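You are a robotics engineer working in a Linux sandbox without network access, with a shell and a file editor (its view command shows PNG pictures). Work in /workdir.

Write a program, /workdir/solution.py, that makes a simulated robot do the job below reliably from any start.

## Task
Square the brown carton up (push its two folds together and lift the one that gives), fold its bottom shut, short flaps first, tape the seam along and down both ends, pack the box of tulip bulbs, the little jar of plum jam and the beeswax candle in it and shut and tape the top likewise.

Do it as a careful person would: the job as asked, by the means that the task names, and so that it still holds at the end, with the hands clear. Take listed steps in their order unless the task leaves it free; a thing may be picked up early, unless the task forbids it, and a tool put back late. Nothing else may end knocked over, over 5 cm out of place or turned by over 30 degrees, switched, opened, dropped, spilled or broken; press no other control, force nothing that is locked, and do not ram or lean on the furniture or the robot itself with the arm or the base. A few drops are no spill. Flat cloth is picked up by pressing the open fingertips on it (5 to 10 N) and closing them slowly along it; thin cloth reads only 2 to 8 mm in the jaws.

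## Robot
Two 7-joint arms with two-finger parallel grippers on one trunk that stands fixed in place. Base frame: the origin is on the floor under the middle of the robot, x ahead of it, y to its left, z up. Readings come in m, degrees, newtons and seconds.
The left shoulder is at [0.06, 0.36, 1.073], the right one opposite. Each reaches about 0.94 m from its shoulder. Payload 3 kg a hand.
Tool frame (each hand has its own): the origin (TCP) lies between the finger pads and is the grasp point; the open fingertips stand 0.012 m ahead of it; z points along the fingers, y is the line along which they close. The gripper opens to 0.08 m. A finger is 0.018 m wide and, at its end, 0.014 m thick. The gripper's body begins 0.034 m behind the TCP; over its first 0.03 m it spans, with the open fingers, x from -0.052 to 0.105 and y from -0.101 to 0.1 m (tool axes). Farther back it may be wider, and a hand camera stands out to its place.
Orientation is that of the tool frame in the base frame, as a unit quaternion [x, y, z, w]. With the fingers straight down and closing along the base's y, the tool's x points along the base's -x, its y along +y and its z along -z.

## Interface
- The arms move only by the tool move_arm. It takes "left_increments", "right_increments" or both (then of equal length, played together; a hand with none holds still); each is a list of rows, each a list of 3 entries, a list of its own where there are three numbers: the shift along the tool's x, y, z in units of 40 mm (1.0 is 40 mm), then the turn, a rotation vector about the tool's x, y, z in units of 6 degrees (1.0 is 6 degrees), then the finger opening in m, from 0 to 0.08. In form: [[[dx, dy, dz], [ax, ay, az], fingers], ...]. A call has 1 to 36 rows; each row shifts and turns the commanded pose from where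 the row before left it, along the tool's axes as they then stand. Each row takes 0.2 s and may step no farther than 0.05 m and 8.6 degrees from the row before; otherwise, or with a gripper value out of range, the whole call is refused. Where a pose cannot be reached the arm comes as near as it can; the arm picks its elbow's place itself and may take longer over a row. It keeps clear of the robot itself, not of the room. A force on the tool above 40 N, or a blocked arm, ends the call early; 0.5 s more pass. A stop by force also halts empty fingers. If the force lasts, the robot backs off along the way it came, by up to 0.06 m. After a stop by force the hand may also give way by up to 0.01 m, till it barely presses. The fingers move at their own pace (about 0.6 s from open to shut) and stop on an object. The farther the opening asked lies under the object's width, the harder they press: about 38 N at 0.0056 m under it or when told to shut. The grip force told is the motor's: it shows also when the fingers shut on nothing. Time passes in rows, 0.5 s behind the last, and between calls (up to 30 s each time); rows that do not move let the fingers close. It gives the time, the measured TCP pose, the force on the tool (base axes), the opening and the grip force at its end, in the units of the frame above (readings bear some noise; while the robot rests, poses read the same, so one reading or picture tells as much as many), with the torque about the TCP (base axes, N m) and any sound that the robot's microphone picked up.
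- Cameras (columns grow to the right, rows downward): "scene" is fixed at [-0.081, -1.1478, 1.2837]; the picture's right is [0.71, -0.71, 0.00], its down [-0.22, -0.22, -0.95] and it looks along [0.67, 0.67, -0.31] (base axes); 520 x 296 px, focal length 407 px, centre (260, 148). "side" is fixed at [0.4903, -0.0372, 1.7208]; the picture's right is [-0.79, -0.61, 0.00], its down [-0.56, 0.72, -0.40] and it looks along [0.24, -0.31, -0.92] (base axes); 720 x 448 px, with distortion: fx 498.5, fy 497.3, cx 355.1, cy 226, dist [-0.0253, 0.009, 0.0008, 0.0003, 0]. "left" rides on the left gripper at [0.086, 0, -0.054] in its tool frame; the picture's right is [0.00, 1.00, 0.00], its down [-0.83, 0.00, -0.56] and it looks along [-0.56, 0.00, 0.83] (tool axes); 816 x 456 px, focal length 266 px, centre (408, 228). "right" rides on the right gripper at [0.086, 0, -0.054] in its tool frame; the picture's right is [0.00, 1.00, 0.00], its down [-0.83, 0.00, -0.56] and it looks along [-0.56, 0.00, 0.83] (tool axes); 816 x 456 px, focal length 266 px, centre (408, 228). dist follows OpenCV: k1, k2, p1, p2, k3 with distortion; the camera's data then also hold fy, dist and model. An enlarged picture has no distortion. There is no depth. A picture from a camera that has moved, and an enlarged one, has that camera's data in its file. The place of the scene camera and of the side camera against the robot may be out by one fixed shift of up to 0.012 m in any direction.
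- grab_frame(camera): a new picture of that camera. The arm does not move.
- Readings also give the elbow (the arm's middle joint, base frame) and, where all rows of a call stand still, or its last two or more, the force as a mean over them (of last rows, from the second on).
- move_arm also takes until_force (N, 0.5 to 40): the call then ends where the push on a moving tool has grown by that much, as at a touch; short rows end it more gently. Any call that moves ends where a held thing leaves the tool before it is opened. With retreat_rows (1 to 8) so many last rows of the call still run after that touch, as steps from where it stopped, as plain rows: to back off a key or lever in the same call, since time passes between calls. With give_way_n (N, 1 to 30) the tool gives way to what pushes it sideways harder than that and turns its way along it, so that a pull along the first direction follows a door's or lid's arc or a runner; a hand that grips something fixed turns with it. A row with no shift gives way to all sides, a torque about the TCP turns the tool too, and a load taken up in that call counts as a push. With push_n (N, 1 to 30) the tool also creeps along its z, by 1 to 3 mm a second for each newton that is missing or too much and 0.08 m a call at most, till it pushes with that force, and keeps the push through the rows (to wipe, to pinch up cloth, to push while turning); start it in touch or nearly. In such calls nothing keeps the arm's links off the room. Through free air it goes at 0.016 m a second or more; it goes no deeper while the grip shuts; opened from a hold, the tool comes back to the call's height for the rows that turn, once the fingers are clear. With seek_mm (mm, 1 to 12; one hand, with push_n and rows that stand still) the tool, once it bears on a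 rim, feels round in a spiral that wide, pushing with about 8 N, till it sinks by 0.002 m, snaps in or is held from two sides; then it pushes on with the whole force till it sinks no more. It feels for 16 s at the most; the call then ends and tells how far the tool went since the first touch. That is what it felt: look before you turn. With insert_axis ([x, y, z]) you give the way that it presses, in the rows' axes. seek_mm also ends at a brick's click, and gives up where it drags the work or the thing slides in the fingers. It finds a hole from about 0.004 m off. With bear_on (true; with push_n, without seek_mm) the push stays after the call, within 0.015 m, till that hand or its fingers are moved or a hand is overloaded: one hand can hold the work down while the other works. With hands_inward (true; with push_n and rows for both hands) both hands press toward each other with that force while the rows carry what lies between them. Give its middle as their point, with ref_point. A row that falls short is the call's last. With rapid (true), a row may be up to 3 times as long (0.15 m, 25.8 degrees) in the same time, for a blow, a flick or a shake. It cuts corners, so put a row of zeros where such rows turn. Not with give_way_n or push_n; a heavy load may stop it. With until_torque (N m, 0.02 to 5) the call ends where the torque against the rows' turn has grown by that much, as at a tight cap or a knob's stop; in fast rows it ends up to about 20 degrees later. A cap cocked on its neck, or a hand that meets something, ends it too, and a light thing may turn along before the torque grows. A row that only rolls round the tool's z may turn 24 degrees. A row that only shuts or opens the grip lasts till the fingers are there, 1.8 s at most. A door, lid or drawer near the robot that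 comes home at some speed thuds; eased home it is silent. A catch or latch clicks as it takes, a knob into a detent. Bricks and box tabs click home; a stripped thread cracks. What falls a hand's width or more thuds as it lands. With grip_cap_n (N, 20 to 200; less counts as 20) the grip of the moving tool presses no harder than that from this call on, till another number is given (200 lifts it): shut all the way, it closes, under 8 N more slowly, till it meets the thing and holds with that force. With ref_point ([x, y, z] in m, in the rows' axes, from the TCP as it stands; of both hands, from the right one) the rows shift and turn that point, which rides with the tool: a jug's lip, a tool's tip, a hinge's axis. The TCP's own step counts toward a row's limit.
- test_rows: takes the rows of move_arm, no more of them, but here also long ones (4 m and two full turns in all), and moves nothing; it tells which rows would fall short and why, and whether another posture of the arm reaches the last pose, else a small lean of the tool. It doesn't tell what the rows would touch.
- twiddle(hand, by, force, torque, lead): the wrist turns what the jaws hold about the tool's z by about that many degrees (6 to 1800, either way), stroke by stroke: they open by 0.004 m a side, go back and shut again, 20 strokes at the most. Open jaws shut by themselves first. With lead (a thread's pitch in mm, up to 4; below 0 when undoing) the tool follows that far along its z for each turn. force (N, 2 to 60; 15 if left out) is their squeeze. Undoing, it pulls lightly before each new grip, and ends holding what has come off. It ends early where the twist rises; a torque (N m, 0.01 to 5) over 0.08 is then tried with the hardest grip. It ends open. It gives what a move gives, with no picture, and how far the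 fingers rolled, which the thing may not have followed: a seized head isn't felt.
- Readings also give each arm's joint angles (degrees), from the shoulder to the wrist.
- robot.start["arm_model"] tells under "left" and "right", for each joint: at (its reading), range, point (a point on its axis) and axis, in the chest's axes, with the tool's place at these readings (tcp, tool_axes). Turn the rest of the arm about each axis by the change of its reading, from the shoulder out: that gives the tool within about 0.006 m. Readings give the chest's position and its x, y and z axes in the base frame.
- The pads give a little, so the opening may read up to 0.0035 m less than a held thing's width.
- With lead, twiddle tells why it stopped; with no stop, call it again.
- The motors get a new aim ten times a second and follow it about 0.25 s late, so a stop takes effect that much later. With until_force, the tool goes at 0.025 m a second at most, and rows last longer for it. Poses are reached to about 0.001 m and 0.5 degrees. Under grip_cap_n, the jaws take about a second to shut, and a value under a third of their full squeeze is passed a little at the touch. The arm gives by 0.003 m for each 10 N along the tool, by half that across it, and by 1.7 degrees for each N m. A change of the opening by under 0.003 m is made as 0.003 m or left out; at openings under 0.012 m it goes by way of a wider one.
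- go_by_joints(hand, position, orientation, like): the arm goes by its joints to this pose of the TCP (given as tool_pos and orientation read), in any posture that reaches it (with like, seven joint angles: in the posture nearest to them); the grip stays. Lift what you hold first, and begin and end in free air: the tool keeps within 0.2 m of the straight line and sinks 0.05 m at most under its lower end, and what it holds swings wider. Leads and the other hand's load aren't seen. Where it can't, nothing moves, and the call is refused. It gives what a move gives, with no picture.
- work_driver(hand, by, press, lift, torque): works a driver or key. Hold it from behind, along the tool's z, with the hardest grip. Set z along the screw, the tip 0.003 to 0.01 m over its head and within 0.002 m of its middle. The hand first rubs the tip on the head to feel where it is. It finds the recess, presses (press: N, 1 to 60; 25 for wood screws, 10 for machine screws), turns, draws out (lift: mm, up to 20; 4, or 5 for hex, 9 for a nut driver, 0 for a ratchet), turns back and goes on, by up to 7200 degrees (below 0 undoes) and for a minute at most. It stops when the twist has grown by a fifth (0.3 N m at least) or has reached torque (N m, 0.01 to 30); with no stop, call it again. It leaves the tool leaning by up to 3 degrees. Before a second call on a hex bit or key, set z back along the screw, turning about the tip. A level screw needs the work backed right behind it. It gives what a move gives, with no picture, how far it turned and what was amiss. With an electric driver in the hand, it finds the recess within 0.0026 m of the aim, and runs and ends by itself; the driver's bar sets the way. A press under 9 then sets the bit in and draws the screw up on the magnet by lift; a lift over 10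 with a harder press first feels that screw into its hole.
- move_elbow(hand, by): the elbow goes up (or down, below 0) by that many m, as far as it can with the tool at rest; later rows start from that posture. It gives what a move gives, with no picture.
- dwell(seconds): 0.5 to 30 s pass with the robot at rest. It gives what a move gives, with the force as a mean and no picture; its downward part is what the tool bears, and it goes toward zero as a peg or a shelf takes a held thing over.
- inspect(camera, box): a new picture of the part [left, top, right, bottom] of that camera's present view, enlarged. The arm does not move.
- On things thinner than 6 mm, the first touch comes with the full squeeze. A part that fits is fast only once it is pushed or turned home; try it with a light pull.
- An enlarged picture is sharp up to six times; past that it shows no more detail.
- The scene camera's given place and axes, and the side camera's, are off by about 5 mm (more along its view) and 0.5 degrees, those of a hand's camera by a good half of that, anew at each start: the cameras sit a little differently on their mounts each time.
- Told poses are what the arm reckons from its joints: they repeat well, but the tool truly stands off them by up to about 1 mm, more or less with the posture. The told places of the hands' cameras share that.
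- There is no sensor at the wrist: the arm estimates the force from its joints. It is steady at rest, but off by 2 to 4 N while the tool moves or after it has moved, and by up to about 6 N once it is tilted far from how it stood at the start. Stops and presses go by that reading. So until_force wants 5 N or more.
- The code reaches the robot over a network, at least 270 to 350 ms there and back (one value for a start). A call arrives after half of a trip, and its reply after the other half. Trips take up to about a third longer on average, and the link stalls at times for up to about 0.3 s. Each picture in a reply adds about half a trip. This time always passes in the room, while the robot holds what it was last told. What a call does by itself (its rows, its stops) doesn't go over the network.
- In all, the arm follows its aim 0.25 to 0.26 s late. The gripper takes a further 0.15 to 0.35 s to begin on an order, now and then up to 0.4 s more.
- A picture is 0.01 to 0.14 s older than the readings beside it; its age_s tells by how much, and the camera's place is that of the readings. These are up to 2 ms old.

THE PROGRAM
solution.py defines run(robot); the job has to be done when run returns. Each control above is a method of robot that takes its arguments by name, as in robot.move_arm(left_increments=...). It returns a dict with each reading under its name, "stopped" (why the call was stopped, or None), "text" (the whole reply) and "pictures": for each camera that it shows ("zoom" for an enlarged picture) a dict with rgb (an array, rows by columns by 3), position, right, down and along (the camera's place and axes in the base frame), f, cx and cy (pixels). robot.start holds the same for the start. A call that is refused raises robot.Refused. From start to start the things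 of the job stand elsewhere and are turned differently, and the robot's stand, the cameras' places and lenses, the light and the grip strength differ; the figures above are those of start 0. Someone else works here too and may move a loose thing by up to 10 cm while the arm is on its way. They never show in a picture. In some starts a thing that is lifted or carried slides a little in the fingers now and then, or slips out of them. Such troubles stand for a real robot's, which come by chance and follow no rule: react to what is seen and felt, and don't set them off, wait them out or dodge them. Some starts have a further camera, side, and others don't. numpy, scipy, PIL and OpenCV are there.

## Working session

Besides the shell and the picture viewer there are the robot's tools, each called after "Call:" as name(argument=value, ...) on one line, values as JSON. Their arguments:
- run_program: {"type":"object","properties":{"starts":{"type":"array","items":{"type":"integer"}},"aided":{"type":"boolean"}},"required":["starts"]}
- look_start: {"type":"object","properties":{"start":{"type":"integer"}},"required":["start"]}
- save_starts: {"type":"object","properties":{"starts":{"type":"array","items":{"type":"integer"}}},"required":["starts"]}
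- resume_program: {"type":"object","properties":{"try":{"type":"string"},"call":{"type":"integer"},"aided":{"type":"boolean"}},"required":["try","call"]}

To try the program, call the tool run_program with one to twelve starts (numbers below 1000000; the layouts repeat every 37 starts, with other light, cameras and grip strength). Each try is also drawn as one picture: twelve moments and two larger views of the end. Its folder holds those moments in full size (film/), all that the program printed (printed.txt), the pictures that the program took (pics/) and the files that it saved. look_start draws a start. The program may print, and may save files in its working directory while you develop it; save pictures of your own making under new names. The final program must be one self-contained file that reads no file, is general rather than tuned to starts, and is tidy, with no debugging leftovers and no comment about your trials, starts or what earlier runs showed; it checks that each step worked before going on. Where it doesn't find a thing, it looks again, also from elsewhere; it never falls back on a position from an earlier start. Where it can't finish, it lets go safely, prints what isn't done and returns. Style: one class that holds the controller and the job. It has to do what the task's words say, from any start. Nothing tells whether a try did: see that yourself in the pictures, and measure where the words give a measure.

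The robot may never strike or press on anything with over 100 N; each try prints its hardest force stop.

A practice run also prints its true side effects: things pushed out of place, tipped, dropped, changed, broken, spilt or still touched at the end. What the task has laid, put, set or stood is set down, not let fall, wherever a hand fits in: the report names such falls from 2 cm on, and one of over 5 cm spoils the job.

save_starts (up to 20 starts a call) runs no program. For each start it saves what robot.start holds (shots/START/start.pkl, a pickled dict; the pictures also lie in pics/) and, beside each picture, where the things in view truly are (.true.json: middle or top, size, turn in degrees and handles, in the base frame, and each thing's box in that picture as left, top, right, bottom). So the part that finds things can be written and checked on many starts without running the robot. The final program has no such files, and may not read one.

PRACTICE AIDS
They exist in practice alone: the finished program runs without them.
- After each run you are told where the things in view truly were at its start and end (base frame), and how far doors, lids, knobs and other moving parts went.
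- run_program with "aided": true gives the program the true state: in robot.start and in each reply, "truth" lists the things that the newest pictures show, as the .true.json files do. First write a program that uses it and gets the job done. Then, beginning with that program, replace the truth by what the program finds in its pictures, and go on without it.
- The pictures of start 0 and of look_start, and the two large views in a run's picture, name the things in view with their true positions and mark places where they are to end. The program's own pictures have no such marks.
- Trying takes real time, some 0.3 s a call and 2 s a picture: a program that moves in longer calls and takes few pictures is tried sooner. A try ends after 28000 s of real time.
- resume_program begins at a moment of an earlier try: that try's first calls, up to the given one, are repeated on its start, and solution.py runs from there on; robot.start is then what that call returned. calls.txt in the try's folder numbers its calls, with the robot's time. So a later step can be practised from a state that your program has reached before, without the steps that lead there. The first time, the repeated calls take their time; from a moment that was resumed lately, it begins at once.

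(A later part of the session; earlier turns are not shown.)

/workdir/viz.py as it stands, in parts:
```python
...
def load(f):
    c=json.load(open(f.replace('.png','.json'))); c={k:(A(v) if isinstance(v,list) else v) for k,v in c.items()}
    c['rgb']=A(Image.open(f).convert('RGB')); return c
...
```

```bash
cd /workdir; for r in 037 038 040 041 043 044 045 046; do echo "=== $r"; sed -n '/^def go(/,$p' runs/${r}_start0/solution.py; done
```

```text
=== 037
def go(b):
    robot=b.robot; b.show=True
    O,yaw,a,n=carton(b)
    def press(h,lean=5):
        t=np.radians(lean); R=frame(-Z*np.cos(t)-n*np.sin(t),-n)
        return O-n*0.047+Z*(0.1645+h)-R[:,2]*0.012,R,0.08
    def pose(s,al,off=0.0,up=0,da=0):
        o=s*n; H=O+o*0.0717+Z*0.167+a*da
        t=np.radians(28); R=frame(-Z*np.cos(t)-o*np.sin(t),o); rho=np.interp(al,[0,45,60,90],[0.069,0.067,0.06,0.04])
        x=np.radians(al); nf=o*np.cos(x)+Z*np.sin(x); tip=H+rho*(Z*np.cos(x)-o*np.sin(x))+np.interp(al,[45,90],[0.0015,0.004])*nf
        return tip-R[:,2]*(0.012+off)+Z*up,R,0.04
    b.goto(left=pose(1,0,0.05,0.03),right=press(0.09))
    b.move(right=press(0.03),left=pose(1,0,0.015),v=0.02,tag="near",hold=1)
    b.move(right=press(-0.003),v=0.005,tag="press",hold=2)
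    for mx in (0,10,20,30,45,60,75,92):
        b.move(left=pose(1,mx),right=(None,None),v=0.005,tag="fold%d"%mx,hold=2)
    b.look("scene",O+Z*0.2,0.2)
    if b.T("brown carton back bottom flap")["now"]<70: return
    b.move(right=press(0.10),v=0.02,tag="up",hold=1)
    b.move(right=[pose(-1,0,0.05,0.03),pose(-1,0,0.015)],tag="near",hold=1)
    for mx in (0,20,45,60,75,92):
        b.move(right=pose(-1,mx),v=0.005,tag="fold%d"%mx,hold=2)
    b.look("scene",O+Z*0.2,0.2)
    for mx in (100,110):
        b.move(right=pose(-1,mx),left=pose(1,mx),v=0.008,tag="fold%d"%mx,hold=2)
    b.move(right=[pose(-1,x) for x in (100,80,60,40,20)],left=[pose(1,x) for x in (100,80,60,40,20)],v=0.012,tag="rest",hold=4)
    b.look("scene",O+Z*0.2,0.2)
=== 038
def go(b):
    robot=b.robot; b.show=True
    O,yaw,a,n=carton(b); top=0.1685
    def hold(h):
        t=np.radians(10); R=frame(-Z*np.cos(t)+a*np.sin(t),-a)
        return O-a*0.06+Z*(top+h)-R[:,2]*0.012,R,0.045
    b.move(left=(b.cmd["left"][0]+Z*0.08,None),right=(b.cmd["right"][0]+Z*0.08,None))
    b.goto(left=hold(0.08),right=(A([0.696,-0.739,0.92]),DOWN,0.06))
    b.move(left=hold(0.01),right=(A([0.696,-0.739,0.80]),DOWN),v=0.02,tag="at")
    b.move(left=hold(-0.006),v=0.004,tag="hold",hold=2)
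    b.grip("right",0,200); b.shift("right",Z*0.3,v=0.03)
    b.goto(right=gun(O,a,top,-0.16,0.05,-25),v=0.04,w=6)
    b.move(right=gun(O,a,top,-0.135,-0.055,-25),v=0.02,tag="near",hold=2)
    b.pic("scene"); b.pic("side"); b.pic("left")
=== 040
def go(b):
    robot=b.robot; b.show=True
    O,yaw,a,n=carton(b); top=0.1685
    top=0.170
    def G(*L,**kw): return b.move(right=[gun(O,a,top,*x) for x in L],left=(None,None),**kw)
    b.cmd["left"]=b.pose("left"); b.g["left"]=0.045
    G((-0.12,-0.055,-25),v=0.005,tag="in")
    G((-0.111,-0.055,-25),v=0.003,tag="in",hold=2)
    G((-0.111,0.0,-25),v=0.005,tag="up",hold=2)
    G((-0.110,0.008,-25),(-0.104,0.013,-25),(-0.095,0.012,-22),v=0.003,tag="corner",hold=2)
    G((-0.08,0.008,-15),v=0.005,tag="top",hold=2)
    G((-0.05,0.007,-10),v=0.005,tag="top",hold=2)
    def side(h,da=0.0):
        t=np.radians(32); R=frame(-Z*np.cos(t)-n*np.sin(t),n)
        return O+n*0.058+a*da+Z*(top+h+0.005)-R[:,2]*0.012,R,0.08
    b.shift("left",Z*0.07-a*0.02,v=0.01,hold=2,tag="lift")
    b.shift("left",n*0.15); b.goto(left=(side(0.06)[0]+n*0.07,*side(0)[1:]))
    b.move(left=side(0.01),v=0.02); b.move(left=side(-0.007),v=0.004,hold=2,tag="side")
    G((0.0,0.008,10),v=0.008,tag="top",hold=2)
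    G((0.05,0.008,25),v=0.008,tag="top",hold=2)
    G((0.095,0.008,40),v=0.008,tag="top",hold=2)
    b.look("side",O+Z*0.17,0.15); b.pic("left")
    G((0.102,0.009,45),(0.109,0.006,50),(0.112,0.0,55),(0.112,-0.01,60),v=0.003,tag="corner",hold=2)
    G((0.111,-0.055,60),v=0.005,tag="down",hold=2)
    b.look("scene",O+Z*0.17-a*0.1,0.15)
    for lam in (50,40,35,30,25):
        G((0.111,-0.055,lam),v=0.008,w=2,tag="cut%d"%lam,hold=2)
    b.look("scene",O+Z*0.17-a*0.1,0.15)
    G((0.16,-0.055,25),v=0.005,tag="off",hold=2)
    G((0.18,0.06,25),v=0.01,tag="off",hold=2)
    b.look("scene",O+Z*0.17-a*0.1,0.15); b.look("side",O+Z*0.17,0.15)
    b.out([t for t in b.truth if "tape" in t["name"]])
=== 041
def go(b):
    robot=b.robot; b.show=True
    O,yaw,a,n=carton(b); top=0.1685
    b.sync(); b.g["left"]=0.08; b.g["right"]=0
    b.shift("left",Z*0.08+n*0.05,v=0.02)
    b.move(right=gun(O,a,0.17,0.05,0.15,10))
    b.goto(right=(A([0.696,-0.739,1.0]),DOWN),v=0.04,w=6)
    b.move(right=(A([0.696,-0.739,0.815]),DOWN),v=0.03)
    b.move(right=(A([0.696,-0.739,0.7995]),DOWN),v=0.004,hold=1,tag="down")
    b.grip("right",0.06); b.shift("right",Z*0.2)
    P=O+Z*0.14
    b.goto(left=cam_pose(P-a*0.24+Z*0.12+n*0.03,P-a*0.1,-Z),right=cam_pose(P+a*0.22+Z*0.14-n*0.05,P+a*0.1,-Z))
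    b.pic("left"); b.pic("right")
    b.out([t for t in b.truth if "tape" in t["name"]])
=== 043
def go(b):
    robot=b.robot; b.show=True
    O,yaw,a,n=carton(b)
    b.shift("left",Z*0.1); b.shift("right",Z*0.1)
    E=A([0.64,-0.12,0.77]); S={"left":1,"right":-1}
    def pose(s,t,off,h):
        r=rot(n,t)@Z; beta=np.interp(t,[0,60,120,180],[-14,-6,6,14])
        return clamp2(O+(E-O)*t/180+Z*h+s*n*(0.0732+off),-s*n,r,beta,0.05)
    def both(L,**kw): return b.move(**{h:[pose(s,*x) for x in L] for h,s in S.items()},**kw)
    H=lambda t: np.interp(t,[0,30,60,120,150,180],[0.13,0.175,0.18,0.16,0.14,0.085])
    b.goto(**{h:pose(s,0,0.05,0.25) for h,s in S.items()},then={h:[pose(s,t,0,H(t)) for t in range(0,181,30)] for h,s in S.items()})
    both([(0,0.04,0.108),(0,0.012,0.108)],v=0.03,tag="near",hold=1)
    both([(0,-0.005,0.108)],v=0.004,tag="in",hold=2)
    b.out(b.r["left_joint angles"],b.r["right_joint angles"],b.r["left_elbow"],b.r["right_elbow"])
    both([(0,-0.005,0.13)],v=0.01,tag="lift",hold=1)
    for t0 in (0,60,120):
        both([(t,-0.005,H(t)) for t in range(t0+10,t0+61,10)],v=0.02,w=5,tag="turn",hold=1)
        b.out(b.r["left_joint angles"],b.r["right_joint angles"])
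    b.out(b.r["left_joint angles"],b.r["right_joint angles"],b.r["left_elbow"],b.r["right_elbow"])
    both([(180,-0.005,0.068)],v=0.005,tag="down",hold=1)
    both([(180,-0.005,0.062)],v=0.004,tag="down",hold=1)
    both([(180,0.03,0.064)],v=0.01,tag="out")
    both([(180,0.05,0.2)],tag="up")
    b.look("side",O,0.25)
    for t in b.truth:
        if "carton" in t["name"] and ("top" in t["name"] or "inside" in t["name"]): b.out(t)
=== 044
def go(b):
    robot=b.robot; b.show=True
    O=A([0.64,-0.12,0.77]); a=heading(-19); n=np.cross(Z,a)
    def pose(o,x,D,h,al,side,off=0.0,up=0):
        H=O+o*D+Z*h; t=np.radians(15); R=frame(-Z*np.cos(t)-o*np.sin(t),x); yi=-o*np.cos(t)+Z*np.sin(t)
        rho=np.interp(al,[-150,-90,-45,0,45,90,135],[0.055,0.05,0.055,0.055,0.05,0.042,0.045])
        q=np.radians(al); nf=(o*np.cos(q)+Z*np.sin(q))*side; tip=H+rho*(Z*np.cos(q)-o*np.sin(q))+(0.0015+off+0.007*abs(nf@yi))*nf
        return tip-yi*0.047-R[:,2]*0.012+Z*up,R,0.08
    for name,F in (("long",{"left":(n,-a,0.0717,0.098),"right":(-n,-a,0.0717,0.098)}),("short",{"left":(-a,n,0.1018,0.094),"right":(a,-n,0.1018,0.094)})):
        def both(L,**kw): return b.move(**{h:[pose(*f,*x) for x in L] for h,f in F.items()},**kw)
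        b.move(left=(b.cmd["left"][0]+Z*0.08,None),right=(b.cmd["right"][0]+Z*0.08,None))
        b.goto(**{h:pose(*f,0,-1,0.008,0.08) for h,f in F.items()}); both([(0,-1,0.008)],v=0.02,tag="near")
        last=0
        for mx in (-30,-90,-120,-140):
            both([(x,-1) for x in list(range(last,mx,-10))+[mx]],v=0.012,tag=name+"%d"%mx,hold=2,soft=True)
            last=int(mx*0.4)
            both([(x,-1) for x in range(mx+10,last,10)],v=0.012,tag="rest",hold=4)
        both([(last,-1,0.02,0.05)],tag="up")
    b.look("side",O+Z*0.1,0.2)
=== 045
def go(b):
    robot=b.robot; b.show=True
    O=A([0.64,-0.121,0.77]); a=heading(-19); n=np.cross(Z,a)
    F={"left":-a,"right":a}
    def short(h,al,side,off=0,up=0):
        lean=np.interp(al,[-60,60],[10,28] if h=="left" else [-5,18])
        return flap(O,F[h],0.1018,0.094,al,side,lean,np.interp(al,[-135,-90,0,45,90,135],[0.057,0.055,0.057,0.055,0.042,0.045]),off,up)
    def both(L,**kw): return b.move(**{h:[short(h,*x) for x in L] for h in F},**kw)
    b.move(left=(b.cmd["left"][0]+Z*0.1,None),right=(b.cmd["right"][0]+Z*0.1,None))
    b.goto(**{h:short(h,0,-1,0.012,0.08) for h in F}); both([(0,-1,0.012)],v=0.02,tag="near")
    both([(x,-1) for x in range(0,-131,-10)],v=0.012,tag="splay",hold=2)
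    both([(x,-1) for x in range(-120,-51,10)]+[(-50,-1,0.02,0.1)],v=0.02,tag="rest",hold=2)
    b.goto(left=(A([0.5,0.15,1.1]),DOWN),right=(A([0.55,-0.3,1.1]),DOWN))
    b.look("side",O+Z*0.1,0.2)
    def pack(h,name,da,dn,depth,gam):
        t=b.T(name); p=A(t["centre"]); hh=t["size"][2]; yaw=t["yaw"] if "tulip" in name else 71
        R=frame(-Z,heading(yaw)); P=A([p[0],p[1],0.77+hh-depth+0.012])
        o=a*np.sign(da); Q=rot(np.cross(Z,o),-gam)@frame(-Z,n)
        foot=O+a*da+n*dn+Z*(0.0075+0.026*np.sin(np.radians(gam))); E=foot-Q[:,2]*(hh-depth+0.012)
        b.goto(**{h:(P+Z*0.15,R,0.08)}); b.move(**{h:(P,R)},v=0.03,tag="at"); b.grip(h,0,20)
        b.move(**{h:[(P+Z*0.15,R),(E+Z*0.14,Q),(E+Z*0.025,Q)]},v=0.025,tag="over",hold=1)
        b.move(**{h:(E+Z*0.01,Q)},v=0.004,tag="low",hold=1); b.out(b.T(name))
        b.move(**{h:(E,Q)},v=0.003,tag="down",hold=1); b.out(b.T(name))
        b.look("scene",O+Z*0.1,0.2)
        b.grip(h,t["size"][1]+0.012); b.shift(h,Z*0.2,v=0.02); b.out(b.T(name))
        b.goto(**{h:(A([0.5,0.15,1.1]) if h=="left" else A([0.55,-0.3,1.1]),DOWN)})
    pack("right","box of tulip bulbs",0.043,0,0.014,12)
    pack("left","beeswax candle",-0.045,0.033,0.016,10)
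    pack("right","little jar of plum jam",-0.045,-0.032,0.018,3)
    b.look("side",O+Z*0.1,0.2)
    b.goto(**{h:short(h,-70,1,0.015,0.08) for h in F}); both([(-70,1,0.015)],v=0.02,tag="near")
    for lo,hi in ((-70,-30),(-30,0),(0,50),(50,100)):
        both([(x,1) for x in range(lo,hi+1,10)],v=0.012,tag="fold%d"%hi,hold=2)
    both([(x,1) for x in range(90,-1,-10)],v=0.02,tag="rest",hold=3)
    b.look("side",O+Z*0.1,0.2)
=== 046
def go(b):
    robot=b.robot; b.show=True
    O=A([0.641,-0.124,0.77]); a=heading(-21); n=np.cross(Z,a)
    F={"left":-a,"right":a}
    def short(h,al,side,off=0,up=0):
        lean=np.interp(al,[-60,60],[10,28] if h=="left" else [-5,18])
        return flap(O,F[h],0.1018,0.094,al,side,lean,np.interp(al,[-135,-90,0,45,90,135],[0.057,0.055,0.057,0.055,0.042,0.045]),off,up)
    def both(L,**kw): return b.move(**{h:[short(h,*x) for x in L] for h in F},**kw)
    b.goto(left=(A([0.45,0.42,1.1]),DOWN))
    def pack(h,name,da,dn,depth,gam):
        t=b.T(name); p=A(t["centre"]); hh=t["size"][2]; yaw=t["yaw"] if "tulip" in name else 71
        R=frame(-Z,heading(yaw)); P=A([p[0],p[1],0.77+hh-depth+0.012])
        o=a*np.sign(da); Q=rot(np.cross(Z,o),-gam)@frame(-Z,n*(1 if h=='left' else -1))
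        foot=O+a*da+n*dn+Z*(0.0075+0.026*np.sin(np.radians(gam))); E=foot-Q[:,2]*(hh-depth+0.012)
        R=min((R,R@rot('z',180)),key=lambda r:-r[:,0]@Q[:,0]); b.goto(**{h:(P+Z*0.15,R,0.08)},then={h:[(E,Q)]}); b.move(**{h:(P,R)},v=0.03,tag="at"); b.grip(h,0,20)
        b.move(**{h:[(P+Z*0.15,R),(E+Z*0.14,Q),(E+Z*0.025,Q)]},v=0.025,tag="over",hold=1)
        b.move(**{h:(E+Z*0.01,Q)},v=0.004,tag="low",hold=1); b.out(b.T(name))
        b.move(**{h:(E,Q)},v=0.003,tag="down",hold=1); b.out(b.T(name))
        b.look("scene",O+Z*0.1,0.2)
        b.grip(h,t["size"][1]+0.012); b.shift(h,Z*0.2,v=0.02); b.out(b.T(name))
        b.goto(**{h:(A([0.45,0.42,1.1]) if h=="left" else A([0.55,-0.45,1.1]),DOWN)})
    pack("right","box of tulip bulbs",0.043,0,0.014,12)
    pack("left","beeswax candle",-0.045,0.033,0.016,10)
    pack("right","little jar of plum jam",-0.045,-0.032,0.018,3)
    b.look("side",O+Z*0.1,0.2)
    b.goto(**{h:short(h,-70,1,0.015,0.08) for h in F}); both([(-70,1,0.015)],v=0.02,tag="near")
    for lo,hi in ((-70,-30),(-30,0),(0,50),(50,100)):
        both([(x,1) for x in range(lo,hi+1,10)],v=0.012,tag="fold%d"%hi,hold=2)
    both([(x,1) for x in range(90,-1,-10)],v=0.02,tag="rest",hold=3)
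    b.look("side",O+Z*0.1,0.2)
```

```bash
cd /workdir; for r in 013 014 015 016; do echo "=== $r"; sed -n '/^def go(/,$p' runs/${r}_start0/solution.py; done;  for r in 015 016; do echo "== $r"; sed -e 's/ TXT stops so far[^>]*//' runs/${r}_start0/log.txt | cut -c1-250; done; sed -n '/^def heading/,/^def go(/p' runs/046_start0/solution.py | tail -20;  sed -n '/^def heading/,/^def go(/p' runs/043_start0/solution.py | tail -12; sed -n '/^def heading/,/^def go(/p' runs/040_start0/solution.py | tail -12
```

```text
=== 013
=== 014
=== 015
=== 016
== 015
#1 t62 arc20 |L p(704 -88 783) e(4 9 -1)/0.7 F(0.1 15.6 0.8) T(0.2 -0.2 -0.1) g0.0 |R p(648 -432 830) e(-1 -8 2)/0.6 F(-1.3 -16.3 1.2) T(-0.1 0.2 0.1) g0.0 >> ton(686 -196 772) y-99.0 t0 wall 21 b[LRFB 0 -0 0 0] t[LRFB 0 ? 0 0]
#2 t64 arc40 |L p(703 -87 783) e(1 4 -1) F(1.1 5.0 -0.8) T(0.3 0.1 -0.1) g0.0 |R p(652 -409 872) e(-0 -3 2) F(-1.3 -7.3 2.4) T(0.0 0.0 0.2) g0.0 >> ton(685 -196 772) y-99.0 t0 wall 41 b[LRFB 0 -0 0 0] t[LRFB 0 ? 0 0]
#3 t67 arc60 |L p(703 -86 785) e(1 2 -1) F(0.6 3.2 -0.6) T(0.1 0.1 -0.1) g0.0 |R p(658 -372 903) e(0 -2 1) F(-0.8 -5.2 1.0) T(0.1 0.0 0.2) g0.0 >> ton(684 -197 775) y-99.0 t2 wall 64 b[LRFB 0 -0 0 0] t[LRFB 0 ? 0 0]
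#4 t70 arc80 |L p(702 -86 786) e(-0 0 -0) F(-0.2 0.9 -0.5) T(0.2 0.1 0.0) g0.0 |R p(665 -325 919) e(0 -0 1) F(-0.3 -3.9 -0.3) T(0.1 0.1 0.2) g0.0 >> ton(684 -199 777) y-99.0 t3 wall 86 b[LRFB 0 -0 0 0] t[LRFB 0 ? 0 0]
#5 t72 arc90 |L p(703 -85 786) e(0 1 -0) F(0.2 1.6 -0.6) T(0.0 0.1 0.0) g0.0 |R p(669 -302 921) e(1 -1 1) F(-0.8 -4.6 0.7) T(-0.1 0.0 0.2) g0.0 >> ton(681 -217 778) y-99.0 t3 wall 104 b[LRFB 0 -0 0 0] t[LRFB 0 ? 0 0]
#8 t75 back70 |R p(662 -348 913) e(1 0 1) F(0.8 0.6 0.0) T(-0.2 0.2 0.2) g0.0 >> ton(683 -200 772) y-99.0 t0 wall 74 b[LRFB 0 -0 0 0] t[LRFB 0 -0 0 0]
#9 t77 release |R p(652 -408 912) e(0 0 0) F(0.8 1.1 -0.1) T(-0.2 0.1 0.1) g0.0 >> ton(683 -200 772) y-99.0 t0 wall 49 b[LRFB 0 -0 0 0] t[LRFB 0 -0 0 0]
#10 t80 release |R p(643 -467 1013) e(0 -0 1) F(-0.2 -0.5 -1.8) T(-0.0 0.1 0.1) g0.0 >> ton(683 -200 772) y-99.0 t0 wall 49 b[LRFB 0 -0 0 0] t[LRFB 0 -0 0 0]
#11 t85 dwell >> ton(683 -200 772) y-99.0 t0 wall 49 b[LRFB 0 -0 0 0] t[LRFB 0 -0 0 0]
#12 t90 dwell >> ton(683 -200 772) y-99.0 t0 wall 49 b[LRFB 0 -0 0 0] t[LRFB 0 -0 0 0]
== 016
#1 t64 arc60 |L p(702 -86 785) e(0 1 -1) F(2.2 1.9 -1.0) T(0.3 0.2 -0.1) g0.0 |R p(658 -371 904) e(1 -1 2) F(-0.4 -4.8 2.3) T(0.1 -0.0 0.2) g0.0 >> ton(684 -198 775) y-99.0 t2 wall 64 b[LRFB 0 -0 0 0] t[LRFB 0 -0 0 0]
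#2 t68 back |R p(643 -464 828) e(0 0 0) F(0.5 0.5 0.7) T(-0.1 0.1 0.2) g0.0 >> ton(684 -200 772) y-98.0 t0 wall 22 b[LRFB 0 -0 0 0] t[LRFB 0 -0 0 0]
#3 t70 dwell >> ton(684 -200 772) y-98.0 t0 wall 22 b[LRFB 0 -0 0 0] t[LRFB 0 -0 0 0]
#4 t72 again |R p(649 -427 835) e(-0 -3 1) F(-1.4 -7.4 1.0) T(0.0 0.0 0.2) g0.0 >> ton(686 -192 772) y-99.0 t0 wall 22 b[LRFB 0 -0 0 0] t[LRFB 0 -0 0 0]
#5 t78 arc80 |L p(702 -85 786) e(-0 1 -0) F(0.1 0.8 1.6) T(0.3 0.1 -0.1) g0.0 |R p(665 -330 918) e(1 -0 1) F(-0.7 -3.3 -0.2) T(0.1 -0.1 0.1) g0.0 >> ton(686 -201 772) y-99.0 t0 wall 82 b[LRFB 0 -0 0 0] t[LRFB 0 -0 0 0]
#6 t88 dwell >> ton(686 -201 772) y-99.0 t0 wall 82 b[LRFB 0 -0 0 0] t[LRFB 0 -0 0 0]
#7 t92 back |R p(646 -444 871) e(0 1 0) F(1.9 1.0 0.6) T(-0.1 0.2 0.1) g0.0 >> ton(686 -198 772) y-99.0 t0 wall 38 b[LRFB 0 -0 0 0] t[LRFB 0 -0 0 0]
#8 t95 dwell >> ton(686 -198 772) y-99.0 t0 wall 38 b[LRFB 0 -0 0 0] t[LRFB 0 -0 0 0]
def heading(yaw): return A([np.cos(np.radians(yaw)), np.sin(np.radians(yaw)), 0])
def clamp(P, m, r, beta, g=0.04):
    t = np.radians(beta); z = m * np.cos(t) + r * np.sin(t); x = m * np.sin(t) - r * np.cos(t)
    return P - z * 0.012 - x * 0.009 * np.clip(beta / 8, -1, 1), frame(z, x), g
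def heading(yaw): return A([np.cos(np.radians(yaw)), np.sin(np.radians(yaw)), 0])
def flap(O,o,D,h,al,side,lean,rho=0.057,off=0.0,up=0,g=0.04):
    H=O+o*D+Z*h; t=np.radians(lean); R=frame(-Z*np.cos(t)-o*np.sin(t),o); x,z=R[:,0],R[:,2]
    q=np.radians(al); d=Z*np.cos(q)-o*np.sin(q); nf=(o*np.cos(q)+Z*np.sin(q))*side
    if z@nf<0: tip=H+rho*d+nf*(0.0015+off+0.009*abs(nf@x))
    else: tip=H+0.071*d+z*(0.071-rho)+x*np.sign(nf@x)*(0.0105+off)
    return tip-z*0.012+Z*up,R,g
def go(b):
def heading(yaw): return A([np.cos(np.radians(yaw)), np.sin(np.radians(yaw)), 0])
def clamp(P, m, r, beta, g=0.04):
    t = np.radians(beta); z = m * np.cos(t) + r * np.sin(t); x = m * np.sin(t) - r * np.cos(t)
    return P - z * 0.012 - x * 0.009 * np.clip(beta / 8, -1, 1), frame(z, x), g
def heading(yaw): return A([np.cos(np.radians(yaw)), np.sin(np.radians(yaw)), 0])
def carton(b,up=False):
    c=b.T("brown carton"); yaw=c["yaw"]; a=heading(yaw); n=np.cross(Z,a); O=A([*c["centre"][:2],0.77])+n*0.0717
    return O,yaw,a,n
def clamp2(P, m, r, beta, g):
    t = np.radians(beta); z = m * np.cos(t) + r * np.sin(t); x = m * np.sin(t) - r * np.cos(t)
    return P - z * 0.012 - m * 0.009 * abs(np.sin(t)), frame(z, x), g
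def go(b):
    t = np.radians(beta); z = m * np.cos(t) + r * np.sin(t); x = m * np.sin(t) - r * np.cos(t)
    return P - z * 0.012 - x * 0.009 * np.clip(beta / 8, -1, 1), frame(z, x), g
Z = A([0, 0, 1.0])
def heading(yaw): return A([np.cos(np.radians(yaw)), np.sin(np.radians(yaw)), 0])
def carton(b,up=False):
    c=b.T("brown carton"); yaw=c["yaw"]; a=heading(yaw); n=np.cross(Z,a); O=A([*c["centre"][:2],0.77])+n*0.0717
    return O,yaw,a,n
RT=A([-0.175,-0.033,0])
def gun(O,a,top,s,z,lam):
    T=-a; n=np.cross(Z,a); l=np.radians(lam); u=-(Z*np.cos(l)+T*np.sin(l)); R=frame(n,-u)
    return O+T*s+Z*(top+z)-R@RT,R,0.0
def go(b):
```

```bash
cd /workdir; cat truth.py; python3 -c "
import json
d=json.load(open('shots/0/pics/000_side.true.json')) if False else None
import glob
f=sorted(glob.glob('shots/0/pics/*.true.json')); print(f)
d=json.load(open(f[-1]))
for t in (d['things'] if isinstance(d,dict) else d): print(t)
"; cat kin.py | head -60
```

```text
import json,glob,numpy as np,pickle
def things(s):
    T={}
    for f in glob.glob(f'/workdir/shots/{s}/pics/*.true.json'):
        for t in json.load(open(f))['things']: T[t['name']]=t
    return T
def flat(T):
    w=T.get('brown carton back wall')
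    if 'brown carton' in T:
        c=T['brown carton']; y=np.radians(c['yaw']); return np.array(c['centre'][:2])+0.07*np.array([np.cos(y),np.sin(y)]),c['yaw']
    if w is None:
        w=T['brown carton left wall']; a=np.array(w['pivot'][:2])-w['centre'][:2]; a/=np.linalg.norm(a); return np.array(w['centre'][:2])+0.1*a,np.degrees(np.arctan2(a[1],a[0]))
    a=np.array(w['pivot'][:2])-w['centre'][:2]; a/=np.linalg.norm(a); return np.array(w['centre'][:2])-0.07*a,np.degrees(np.arctan2(a[1],a[0]))
if __name__=="__main__":
  for s in range(37):
    T=things(s); m,yaw=flat(T)
    g=lambda n:(' '.join('%4.0f'%(1000*x) for x in T[n]['centre'][:2])) if n in T else '   ?    ?'
    st=pickle.load(open(f'shots/{s}/start.pkl','rb'))
    print('%2d mid %4.0f %4.0f yaw %4.0f | tul %s %4.0f | can %s | jar %s | gun %s %s | %s L%s R%s'%(s,*(1000*m),yaw,g('box of tulip bulbs'),T['box of tulip bulbs']['yaw'],g('beeswax candle'),g('little jar of plum jam'),g('teal tape gun'),T.get('teal tape gun',{}).get('yaw',''),'s' if 'side' in st['pictures'] else '-',np.round(st['left_tool_pos'],2),np.round(st['right_tool_pos'],2)))
['shots/0/pics/000_left.true.json', 'shots/0/pics/000_right.true.json', 'shots/0/pics/000_scene.true.json', 'shots/0/pics/000_side.true.json']
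{'name': 'brown carton', 'centre': [0.69, -0.28, 0.772], 'size': [0.2, 0.096, 0.004], 'yaw': -90.0, 'tilt': 0, 'foot_top_z': [0.77, 0.773], 'box': [301, 264, 383, 319]}
{'name': 'box of tulip bulbs', 'centre': [0.597, -0.059, 0.791], 'size': [0.09, 0.052, 0.042], 'yaw': 96.0, 'tilt': 0, 'foot_top_z': [0.77, 0.812], 'box': [289, 353, 342, 412]}
{'name': 'brown carton inside', 'top': [0.648, -0.28, 0.843], 'size': [0.188, 0.128], 'yaw': -90.0}
{'name': 'little jar of plum jam', 'centre': [0.69, -0.595, 0.804], 'size': [0.054, 0.054, 0.068], 'yaw': -90.0, 'tilt': 0, 'foot_top_z': [0.77, 0.838], 'box': [429, 134, 458, 171]}
{'name': 'beeswax candle', 'centre': [0.73, -0.1, 0.797], 'size': [0.048, 0.048, 0.054], 'yaw': -90.0, 'tilt': 0, 'foot_top_z': [0.77, 0.824], 'box': [261, 304, 291, 336]}
{'name': 'brown carton back bottom flap', 'centre': [0.607, -0.42, 0.781], 'handles': [[0.579, -0.452, 0.781]], 'moves': 'turns', 'axis': [0.0, -1.0, 0.0], 'pivot': [0.642, -0.42, 0.781], 'now': 0.0, 'shut_open': [90.0, 0.0], 'box': [385, 195, 467, 284]}
{'name': 'brown carton right bottom flap', 'centre': [0.611, -0.45, 0.774], 'handles': [[0.583, -0.428, 0.773]], 'moves': 'turns', 'axis': [0.0, 1.0, -0.03], 'pivot': [0.646, -0.45, 0.774], 'now': -0.0, 'shut_open': [90.0, 0.0]}
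{'name': 'brown carton left bottom flap', 'centre': [0.611, -0.25, 0.778], 'handles': [[0.583, -0.272, 0.779]], 'moves': 'turns', 'axis': [0.0, -1.0, 0.03], 'pivot': [0.646, -0.25, 0.778], 'now': 0.0, 'shut_open': [90.0, 0.0], 'box': [339, 264, 410, 339]}
{'name': 'brown carton front bottom flap', 'centre': [0.607, -0.28, 0.772], 'handles': [[0.579, -0.248, 0.772]], 'moves': 'turns', 'axis': [0.0, 1.0, 0.0], 'pivot': [0.642, -0.28, 0.772], 'now': 0.0, 'shut_open': [90.0, 0.0], 'box': [342, 263, 428, 341]}
{'name': 'brown carton left wall', 'centre': [0.69, -0.25, 0.778], 'moves': 'turns', 'axis': [-1.0, 0.0, 0.0], 'pivot': [0.69, -0.32, 0.779], 'now': 2.0, 'shut_open': [90.0, 0.0], 'box': [303, 238, 382, 318]}
{'name': 'brown carton back wall', 'centre': [0.69, -0.42, 0.781], 'moves': 'turns', 'axis': [-1.0, 0.0, 0.0], 'pivot': [0.69, -0.52, 0.779], 'now': 178.0, 'shut_open': [90.0, 0.0], 'box': [345, 169, 440, 264]}
{'name': 'brown carton right wall', 'centre': [0.69, -0.45, 0.774], 'moves': 'turns', 'axis': [-1.0, 0.0, 0.0], 'pivot': [0.69, -0.38, 0.773], 'now': 2.0, 'shut_open': [90.0, 0.0]}
import numpy as np, pickle
from scipy.spatial.transform import Rotation as Rot
from lib0 import *
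class Kin:
    def __init__(s, model, chest):
        s.at=np.radians(model['at']); s.rng=np.radians(model['range']); s.pt=A(model['point'])+chest; s.ax=A([unit(a) for a in model['axis']])
        s.tcp=A(model['tcp'])+chest; s.R0=Rot.from_matrix(A(model['tool_axes']).T).as_matrix()
        s.K=[A([[0,-a[2],a[1]],[a[2],0,-a[0]],[-a[1],a[0],0]]) for a in s.ax]; s.K2=[k@k for k in s.K]
    def fk(s,q):
        R=np.eye(3); t=np.zeros(3); P=np.zeros((7,3)); X=np.zeros((7,3))
        for i in range(7):
            P[i]=R@s.pt[i]+t; X[i]=R@s.ax[i]
            d=q[i]-s.at[i]; Ri=np.eye(3)+np.sin(d)*s.K[i]+(1-np.cos(d))*s.K2[i]
            t=t+R@(s.pt[i]-Ri@s.pt[i]); R=R@Ri
        return R@s.tcp+t, R@s.R0, P, X
    def ik(s,p,R,q0,it=60,center=0.0,margin=0.0):
        q=A(q0,float).copy(); lo=s.rng[:,0]+margin; hi=s.rng[:,1]-margin
        for k in range(it):
            pp,RR,P,X=s.fk(q); e=np.r_[p-pp,0.3*Rot.from_matrix(R@RR.T).as_rotvec()]
            if np.linalg.norm(e)<1e-4 and (center==0 or k>it//2): break
            J=np.vstack([np.cross(X,pp-P).T,0.3*X.T])
            free=np.ones(7,bool)
            for _ in range(3):
                Jf=J*free; Ji=Jf.T@np.linalg.inv(Jf@Jf.T+1e-4*np.eye(6)); dq=Ji@e
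                if center and k<it//2:
                    u=(q-s.rng.mean(1))/(s.rng[:,1]-s.rng[:,0])*2; dq+=(np.eye(7)-Ji@Jf)@(-center*u**5*free)
                bad=((q>=hi-1e-6)&(dq>0)|(q<=lo+1e-6)&(dq<0))&free
                if not bad.any(): break
                free&=~bad
            m=np.abs(dq).max()
            if m>0.3: dq*=0.3/m
            q=np.clip(q+dq,lo,hi)
        pp,RR,P,X=s.fk(q); e=np.r_[p-pp,0.3*Rot.from_matrix(R@RR.T).as_rotvec()]
        return q,np.linalg.norm(e)
    def margin(s,q): return np.degrees(np.minimum(q-s.rng[:,0],s.rng[:,1]-q))
    def solutions(s,p,R,n=30,seed=0):
        rs=np.random.RandomState(seed); out=[]
        for i in range(n):
            q,e=s.ik(p,R,rs.uniform(s.rng[:,0],s.rng[:,1])*0.8,80,center=1.0)
            if e<1e-3 and not any(np.abs(q-o).max()<0.35 for o in out): out.append(q)
        return out
S0=pickle.load(open('/workdir/shots/0/start.pkl','rb'))
KIN={h:Kin(S0['arm_model'][h],A(S0['chest position'])) for h in ('left','right')}
if __name__=='__main__':
    k=KIN['right']
    p,R,P,X=k.fk(np.radians([-14.2, 19.3, 22.0, 125.9, -163.8, 54.7, -10.1])); print(p,Rot.from_matrix(R).as_quat(),P[3])
    for h in KIN:
        p,R,P,X=KIN[h].fk(np.zeros(7)); print(h,p,R,P,X,sep='\n')
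```

```bash
cd /workdir; for r in 008 009 010 011 012 013 014 015 016; do echo "=== $r"; grep -n "^def " runs/${r}_start0/solution.py | tail -2; done; for r in 014 015; do sed -n '/^def run/,$p' runs/${r}_start0/solution.py | tail -32; sed -e 's/ TXT stops so far[^>]*//' runs/${r}_start0/log.txt | cut -c1-200; done; python3 truth.py
```

```text
=== 008
14:def cam_pose(eye, at, up):
126:def run(robot):
=== 009
14:def cam_pose(eye, at, up):
127:def run(robot):
=== 010
14:def cam_pose(eye, at, up):
127:def run(robot):
=== 011
14:def cam_pose(eye, at, up):
127:def run(robot):
=== 012
14:def cam_pose(eye, at, up):
127:def run(robot):
=== 013
14:def cam_pose(eye, at, up):
127:def run(robot):
=== 014
14:def cam_pose(eye, at, up):
127:def run(robot):
=== 015
14:def cam_pose(eye, at, up):
127:def run(robot):
=== 016
14:def cam_pose(eye, at, up):
127:def run(robot):
def run(robot):
    b = Bot(robot); b.show=True
    def geo():
        c=b.T("brown carton"); yaw=np.radians(c["yaw"]); return A([np.cos(yaw),np.sin(yaw),0]), A([*c["centre"][:2],0.77])
    for tl,hl,tr,hr,side in [(6,0.001,-8,0.002,"right"),(0,0.001,0,0.002,"left"),(10,0.001,18,0.002,"right"),(-8,0.001,8,0.002,"left")]:
        a,C=geo(); b.out("== trial",tl,hl,tr,hr,side)
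        def place(d,t,h,fold):
            t=np.radians(t); R=frame(d*np.sin(t)-Z*np.cos(t),-d)
            return fold-d*(0.012*np.sin(t)+0.009*np.cos(t))+Z*(0.012*np.cos(t)+0.009*abs(np.sin(t))+h),R
        pl,RL=place(a,tl,hl,C-0.1*a); pr,RR=place(-a,tr,hr,C+0.24*a)
        b.move(left=[(pl-a*0.012+Z*0.04,RL,0.0),(pl-a*0.012+Z*0.015,RL)],right=[(pr+a*0.012+Z*0.04,RR,0.0),(pr+a*0.012+Z*0.015,RR)],tag="at",hold=2)
        b.move(left=[(pl-a*0.012,RL),(pl+a*0.008,RL)],right=[(pr+a*0.012,RR),(pr-a*0.008,RR)],v=0.004,tag="dn")
        ok=False
        for i in range(3):
            r=b.move(left=(b.cmd["left"][0]+a*0.003+Z*0.006*(side=="left"),None),right=(b.cmd["right"][0]-a*0.003+Z*0.006*(side=="right"),None),v=0.002,tag="in")
            if r["stopped"] or abs(b.force("right")@a)>33: break
        if (b.T("brown carton left wall") or b.T("brown carton right wall"))["now"]>6: break
        b.move(left=[(pl+a*0.008,RL),(pl-a*0.015+Z*0.002,RL),(pl-a*0.015+Z*0.04,RL)],right=[(pr-a*0.008,RR),(pr+a*0.015+Z*0.002,RR),(pr+a*0.015+Z*0.04,RR)],v=0.008,tag="off")
== trial 6 0.001 -8 0.002 right
#1 t52 at |L p(702 -77 799) e(-0 -1 -0) F(-0.4 0.0 -0.2) T(0.2 0.1 -0.1) g4.2 |R p(643 -452 800) e(1 1 -0) F(-0.1 -1.3 -0.4) T(0.1 0.1 0.1) g4.2 >> ton(683 -197 772) y-99.0 t0 wall 2 b[LRFB 0 -0 0 0] 
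#2 t55 dn |L p(702 -88 783) e(4 8 -1)/0.7 F(1.5 14.7 0.2) T(0.2 -0.0 -0.1) g0.0 |R p(644 -440 785) e(-1 -7 -0) F(-2.4 -14.9 0.7) T(-0.1 0.1 0.2) g0.0 >> ton(684 -196 772) y-99.0 t0 wall 2 b[LRFB 0 -0 
#3 t56 in |L p(703 -88 783) e(4 11 -1)/0.9 F(1.9 19.4 1.4) T(0.3 -0.0 -0.2) g0.0 |R p(645 -440 791) e(-1 -10 -0)/0.7 F(-3.1 -20.8 -0.5) T(-0.1 0.1 0.2) g0.0 >> ton(684 -196 773) y-99.0 t1 wall 2 b[LRF
#4 t58 in |L p(704 -89 783) e(6 13 -1)/1.0 F(3.8 23.6 1.8) T(0.3 -0.1 -0.2) g0.0 |R p(645 -440 797) e(-1 -12 0)/0.7 F(-3.5 -24.6 0.7) T(-0.1 0.2 0.2) g0.0 >> ton(685 -196 772) y-99.0 t0 wall 7 b[LRFB 
#5 t60 in |L p(704 -89 783) e(6 16 -1)/1.2 F(3.4 28.4 2.4) T(0.4 -0.1 -0.2) g0.0 |R p(645 -439 805) e(-2 -15 1)/0.9 F(-3.9 -28.5 1.5) T(-0.1 0.2 0.2) g0.0 >> ton(685 -197 772) y-99.0 t0 wall 10 b[LRFB
def run(robot):
    b = Bot(robot); b.show=True
    c=b.T("brown carton"); yaw=np.radians(c["yaw"]); a=A([np.cos(yaw),np.sin(yaw),0]); C=A([*c["centre"][:2],0.77])
    def place(d,t,h,fold):
        t=np.radians(t); R=frame(d*np.sin(t)-Z*np.cos(t),-d)
        return fold-d*(0.012*np.sin(t)+0.009*np.cos(t))+Z*(0.012*np.cos(t)+0.009*abs(np.sin(t))+h),R
    # unknown commanded pose after resume: rebuild from the earlier plan
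    pl,RL=place(a,6,0.001,A([0.683,-0.197,0.77])-0.1*a); pr,RR=place(-a,-8,0.002,A([0.683,-0.197,0.77])+0.24*a)
    b.cmd["left"]=(pl+a*0.017,RL); b.cmd["right"]=(pr-a*0.017+Z*0.018,RR)
    def pose(al):
        x=np.radians(al); pre=np.interp(al,[10,25,45],[0.014,0.006,0.002])
        L=place(a,np.interp(al,[35,75],[6,33]),0.001,C-0.1*a+a*pre)
        Rr=place(-a,-8,0.002,C+0.1*a+0.14*(a*np.cos(x)+Z*(np.sin(x)-np.sin(np.radians(2))))-a*pre)
        return L,Rr
    for als in ([13,16,20],[25,30,35,40],[45,50,55,60],[65,70,75,80],[85,90]):
        P=[pose(x) for x in als]
        b.move(left=[p[0] for p in P],right=[p[1] for p in P],v=0.01,w=3,tag="arc%d"%als[-1],hold=2)
    b.look("scene",C+Z*0.07,0.2)
    b.move(right=[pose(x)[1] for x in (85,80,75,70)],v=0.01,tag="back70")
    b.shift("right",a*0.06,v=0.01,tag="release")
    b.shift("right",a*0.06+Z*0.1,v=0.01,tag="release")
    for i in range(2): b.take(robot.dwell(seconds=4)); b.log("dwell",[])
#1 t62 arc20 |L p(704 -88 783) e(4 9 -1)/0.7 F(0.1 15.6 0.8) T(0.2 -0.2 -0.1) g0.0 |R p(648 -432 830) e(-1 -8 2)/0.6 F(-1.3 -16.3 1.2) T(-0.1 0.2 0.1) g0.0 >> ton(686 -196 772) y-99.0 t0 wall 21 b[LRF
#2 t64 arc40 |L p(703 -87 783) e(1 4 -1) F(1.1 5.0 -0.8) T(0.3 0.1 -0.1) g0.0 |R p(652 -409 872) e(-0 -3 2) F(-1.3 -7.3 2.4) T(0.0 0.0 0.2) g0.0 >> ton(685 -196 772) y-99.0 t0 wall 41 b[LRFB 0 -0 0 0]
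#3 t67 arc60 |L p(703 -86 785) e(1 2 -1) F(0.6 3.2 -0.6) T(0.1 0.1 -0.1) g0.0 |R p(658 -372 903) e(0 -2 1) F(-0.8 -5.2 1.0) T(0.1 0.0 0.2) g0.0 >> ton(684 -197 775) y-99.0 t2 wall 64 b[LRFB 0 -0 0 0] 
#4 t70 arc80 |L p(702 -86 786) e(-0 0 -0) F(-0.2 0.9 -0.5) T(0.2 0.1 0.0) g0.0 |R p(665 -325 919) e(0 -0 1) F(-0.3 -3.9 -0.3) T(0.1 0.1 0.2) g0.0 >> ton(684 -199 777) y-99.0 t3 wall 86 b[LRFB 0 -0 0 0
#5 t72 arc90 |L p(703 -85 786) e(0 1 -0) F(0.2 1.6 -0.6) T(0.0 0.1 0.0) g0.0 |R p(669 -302 921) e(1 -1 1) F(-0.8 -4.6 0.7) T(-0.1 0.0 0.2) g0.0 >> ton(681 -217 778) y-99.0 t3 wall 104 b[LRFB 0 -0 0 0]
#8 t75 back70 |R p(662 -348 913) e(1 0 1) F(0.8 0.6 0.0) T(-0.2 0.2 0.2) g0.0 >> ton(683 -200 772) y-99.0 t0 wall 74 b[LRFB 0 -0 0 0] t[LRFB 0 -0 0 0]
#9 t77 release |R p(652 -408 912) e(0 0 0) F(0.8 1.1 -0.1) T(-0.2 0.1 0.1) g0.0 >> ton(683 -200 772) y-99.0 t0 wall 49 b[LRFB 0 -0 0 0] t[LRFB 0 -0 0 0]
#10 t80 release |R p(643 -467 1013) e(0 -0 1) F(-0.2 -0.5 -1.8) T(-0.0 0.1 0.1) g0.0 >> ton(683 -200 772) y-99.0 t0 wall 49 b[LRFB 0 -0 0 0] t[LRFB 0 -0 0 0]
#11 t85 dwell >> ton(683 -200 772) y-99.0 t0 wall 49 b[LRFB 0 -0 0 0] t[LRFB 0 -0 0 0]
#12 t90 dwell >> ton(683 -200 772) y-99.0 t0 wall 49 b[LRFB 0 -0 0 0] t[LRFB 0 -0 0 0]
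 0 mid  690 -350 yaw  -90 | tul  597  -59   96 | can  730 -100 | jar  690 -595 | gun    ?    ?  | s L[0.52 0.02 1.05] R[ 0.36 -0.41  1.06]
 1 mid  693 -285 yaw -102 | tul  594  -22  125 | can  737  -52 | jar  716 -522 | gun    ?    ?  | s L[0.48 0.04 1.04] R[ 0.5  -0.38  1.1 ]
 2 mid  657 -315 yaw  -82 | tul  613  -58  -90 | can  707  -74 | jar  656 -539 | gun    ?    ?  | s L[ 0.48 -0.01  1.08] R[ 0.5  -0.47  1.03]
 3 mid  759 -359 yaw  -47 | tul  587    0  -97 | can  702  -65 | jar  675 -534 | gun  731 -666 6.0 | s L[ 0.62 -0.04  1.02] R[ 0.48 -0.46  1.04]
 4 mid  652 -283 yaw  -83 | tul  653  -19  -38 | can  760  -63 | jar  696 -525 | gun    ?    ?  | s L[0.44 0.54 1.06] R[ 0.47 -0.41  1.06]
 5 mid  681 -350 yaw  -98 | tul  613 -105  -45 | can  753  -65 | jar  685 -587 | gun    ?    ?  | s L[ 0.6  -0.01  1.04] R[ 0.43 -0.37  1.05]
 6 mid  771 -348 yaw  -67 | tul  603  -77   91 | can  742  -96 | jar  685 -591 | gun    ?    ?  | s L[0.33 0.04 1.12] R[ 0.48 -0.39  1.12]
 7 mid  698 -269 yaw -119 | tul  586   -4   79 | can  746  -40 | jar  677 -545 | gun    ?    ?  | s L[0.41 0.06 1.09] R[ 0.45 -0.44  1.12]
 8 mid  730 -273 yaw  -94 | tul  595   16  -40 | can  730  -50 | jar  690 -545 | gun    ?    ?  | s L[0.41 0.03 1.05] R[ 0.44 -0.37  1.03]
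 9 mid  748 -325 yaw  -47 | tul  602  -37   90 | can  740  -17 | jar  661 -521 | gun    ?    ?  | s L[ 0.57 -0.02  1.04] R[ 0.37 -0.4   1.13]
10 mid  744 -315 yaw  -77 | tul  627  -31  -49 | can  737  -74 | jar  653 -547 | gun    ?    ?  | s L[0.48 0.01 1.1 ] R[ 0.43 -0.35  1.12]
11 mid  704 -343 yaw  -93 | tul  635  -53  -28 | can  732  -15 | jar  720 -545 | gun    ?    ?  | s L[ 0.48 -0.02  1.12] R[ 0.4  -0.33  1.1 ]
12 mid  655 -297 yaw -101 | tul  651   -9  156 | can  752  -34 | jar  690 -532 | gun    ?    ?  | s L[0.57 0.1  1.09] R[ 0.42 -0.31  1.05]
13 mid  706 -321 yaw  -98 | tul  621  -87 -178 | can  737  -72 | jar  710 -532 | gun    ?    ?  | s L[ 0.49 -0.01  1.13] R[ 0.46 -0.4   1.07]
14 mid  690 -300 yaw  -90 | tul  638   21   17 | can  730  -50 | jar  690 -545 | gun    ?    ?  | s L[0.67 0.12 1.09] R[ 0.39 -0.37  1.02]
15 mid  690 -350 yaw  -90 | tul  629  -51  131 | can  730 -100 | jar  690 -595 | gun    ?    ?  | s L[0.66 0.03 1.04] R[ 0.47 -0.4   1.08]
16 mid  708 -332 yaw  -84 | tul  656  -54    2 | can  760  -35 | jar  675 -533 | gun    ?    ?  | s L[ 0.55 -0.02  1.02] R[ 0.35 -0.39  1.04]
17 mid  708 -333 yaw -100 | tul  608  -27 -128 | can  740  -28 | jar  657 -539 | gun    ?    ?  | s L[ 0.55 -0.    1.11] R[ 0.49 -0.47  1.11]
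18 mid  740 -319 yaw  -66 | tul  636  -48  138 | can  763  -42 | jar  697 -549 | gun    ?    ?  | s L[0.57 0.   1.12] R[ 0.53 -0.43  1.07]
19 mid  690 -350 yaw  -90 | tul  607  -57   13 | can  730 -100 | jar  690 -595 | gun  731 -725 0.0 | s L[0.63 0.02 1.07] R[ 0.47 -0.51  1.04]
20 mid  750 -347 yaw  -59 | tul  614  -36   52 | can  735  -47 | jar  681 -541 | gun    ?    ?  | s L[ 0.66 -0.    1.02] R[ 0.48 -0.45  1.06]
21 mid  690 -300 yaw  -90 | tul  603   15 -121 | can  730  -50 | jar  690 -545 | gun    ?    ?  | s L[0.48 0.06 1.03] R[ 0.46 -0.47  1.1 ]
22 mid  701 -311 yaw  -75 | tul  602  -79   14 | can  715  -53 | jar  676 -541 | gun    ?    ?  | s L[ 0.48 -0.01  1.03] R[ 0.45 -0.48  1.07]
23 mid  756 -292 yaw  -67 | tul  601    5  -70 | can  699  -39 | jar  726 -522 | gun    ?    ?  | s L[0.48 0.03 1.11] R[ 0.4  -0.37  1.07]
24 mid  690 -300 yaw  -90 | tul  602   12  100 | can  730  -50 | jar  690 -545 | gun    ?    ?  | s L[0.56 0.03 1.02] R[ 0.39 -0.37  1.09]
25 mid  706 -323 yaw  -96 | tul  618  -61   69 | can  762  -41 | jar  705 -528 | gun    ?    ?  | s L[0.41 0.05 1.05] R[ 0.5  -0.47  1.02]
26 mid  710 -317 yaw   -2 | tul  632  -10   91 | can  730  -73 | jar  680 -536 | gun  744 -679 6.0 | s L[0.48 0.   1.05] R[ 0.48 -0.45  1.05]
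27 mid  726 -315 yaw  -74 | tul  606  -55   58 | can  702  -30 | jar  680 -533 | gun    ?    ?  | s L[0.48 0.   1.06] R[ 0.39 -0.38  1.04]
28 mid  731 -288 yaw  -99 | tul  620  -30  -90 | can  730  -50 | jar  690 -545 | gun    ?    ?  | s L[0.68 0.13 1.08] R[ 0.48 -0.33  1.02]
29 mid  675 -289 yaw -116 | tul  595   -1  -97 | can  746  -66 | jar  717 -534 | gun    ?    ?  | s L[0.48 0.04 1.03] R[ 0.43 -0.33  1.12]
30 mid  748 -303 yaw  -68 | tul  608  -13  -90 | can  708  -60 | jar  663 -524 | gun    ?    ?  | s L[0.41 0.06 1.06] R[ 0.46 -0.39  1.06]
31 mid  680 -294 yaw -126 | tul  617    6   38 | can  716  -43 | jar  719 -530 | gun    ?    ?  | s L[0.48 0.05 1.03] R[ 0.44 -0.38  1.12]
32 mid  680 -315 yaw  -86 | tul  635   10  -12 | can  751  -74 | jar  676 -530 | gun    ?    ?  | s L[ 0.63 -0.01  1.03] R[ 0.48 -0.4   1.1 ]
33 mid  698 -310 yaw  -78 | tul  619  -41   53 | can  729  -27 | jar  726 -545 | gun    ?    ?  | s L[0.41 0.04 1.09] R[ 0.41 -0.44  1.07]
34 mid  738 -380 yaw  -92 | tul  588  -75  101 | can  727  -82 | jar  676 -574 | gun    ?    ?  | s L[ 0.55 -0.04  1.05] R[ 0.45 -0.46  1.04]
35 mid  749 -295 yaw  -84 | tul  607  -33 -131 | can  715  -70 | jar  676 -530 | gun    ?    ?  | s L[ 0.65 -0.    1.07] R[ 0.47 -0.47  1.12]
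36 mid  642 -320 yaw  -89 | tul  622  -13  -66 | can  720  -45 | jar  688 -534 | gun    ?    ?  | s L[ 0.48 -0.02  1.1 ] R[ 0.43 -0.34  1.11]
```

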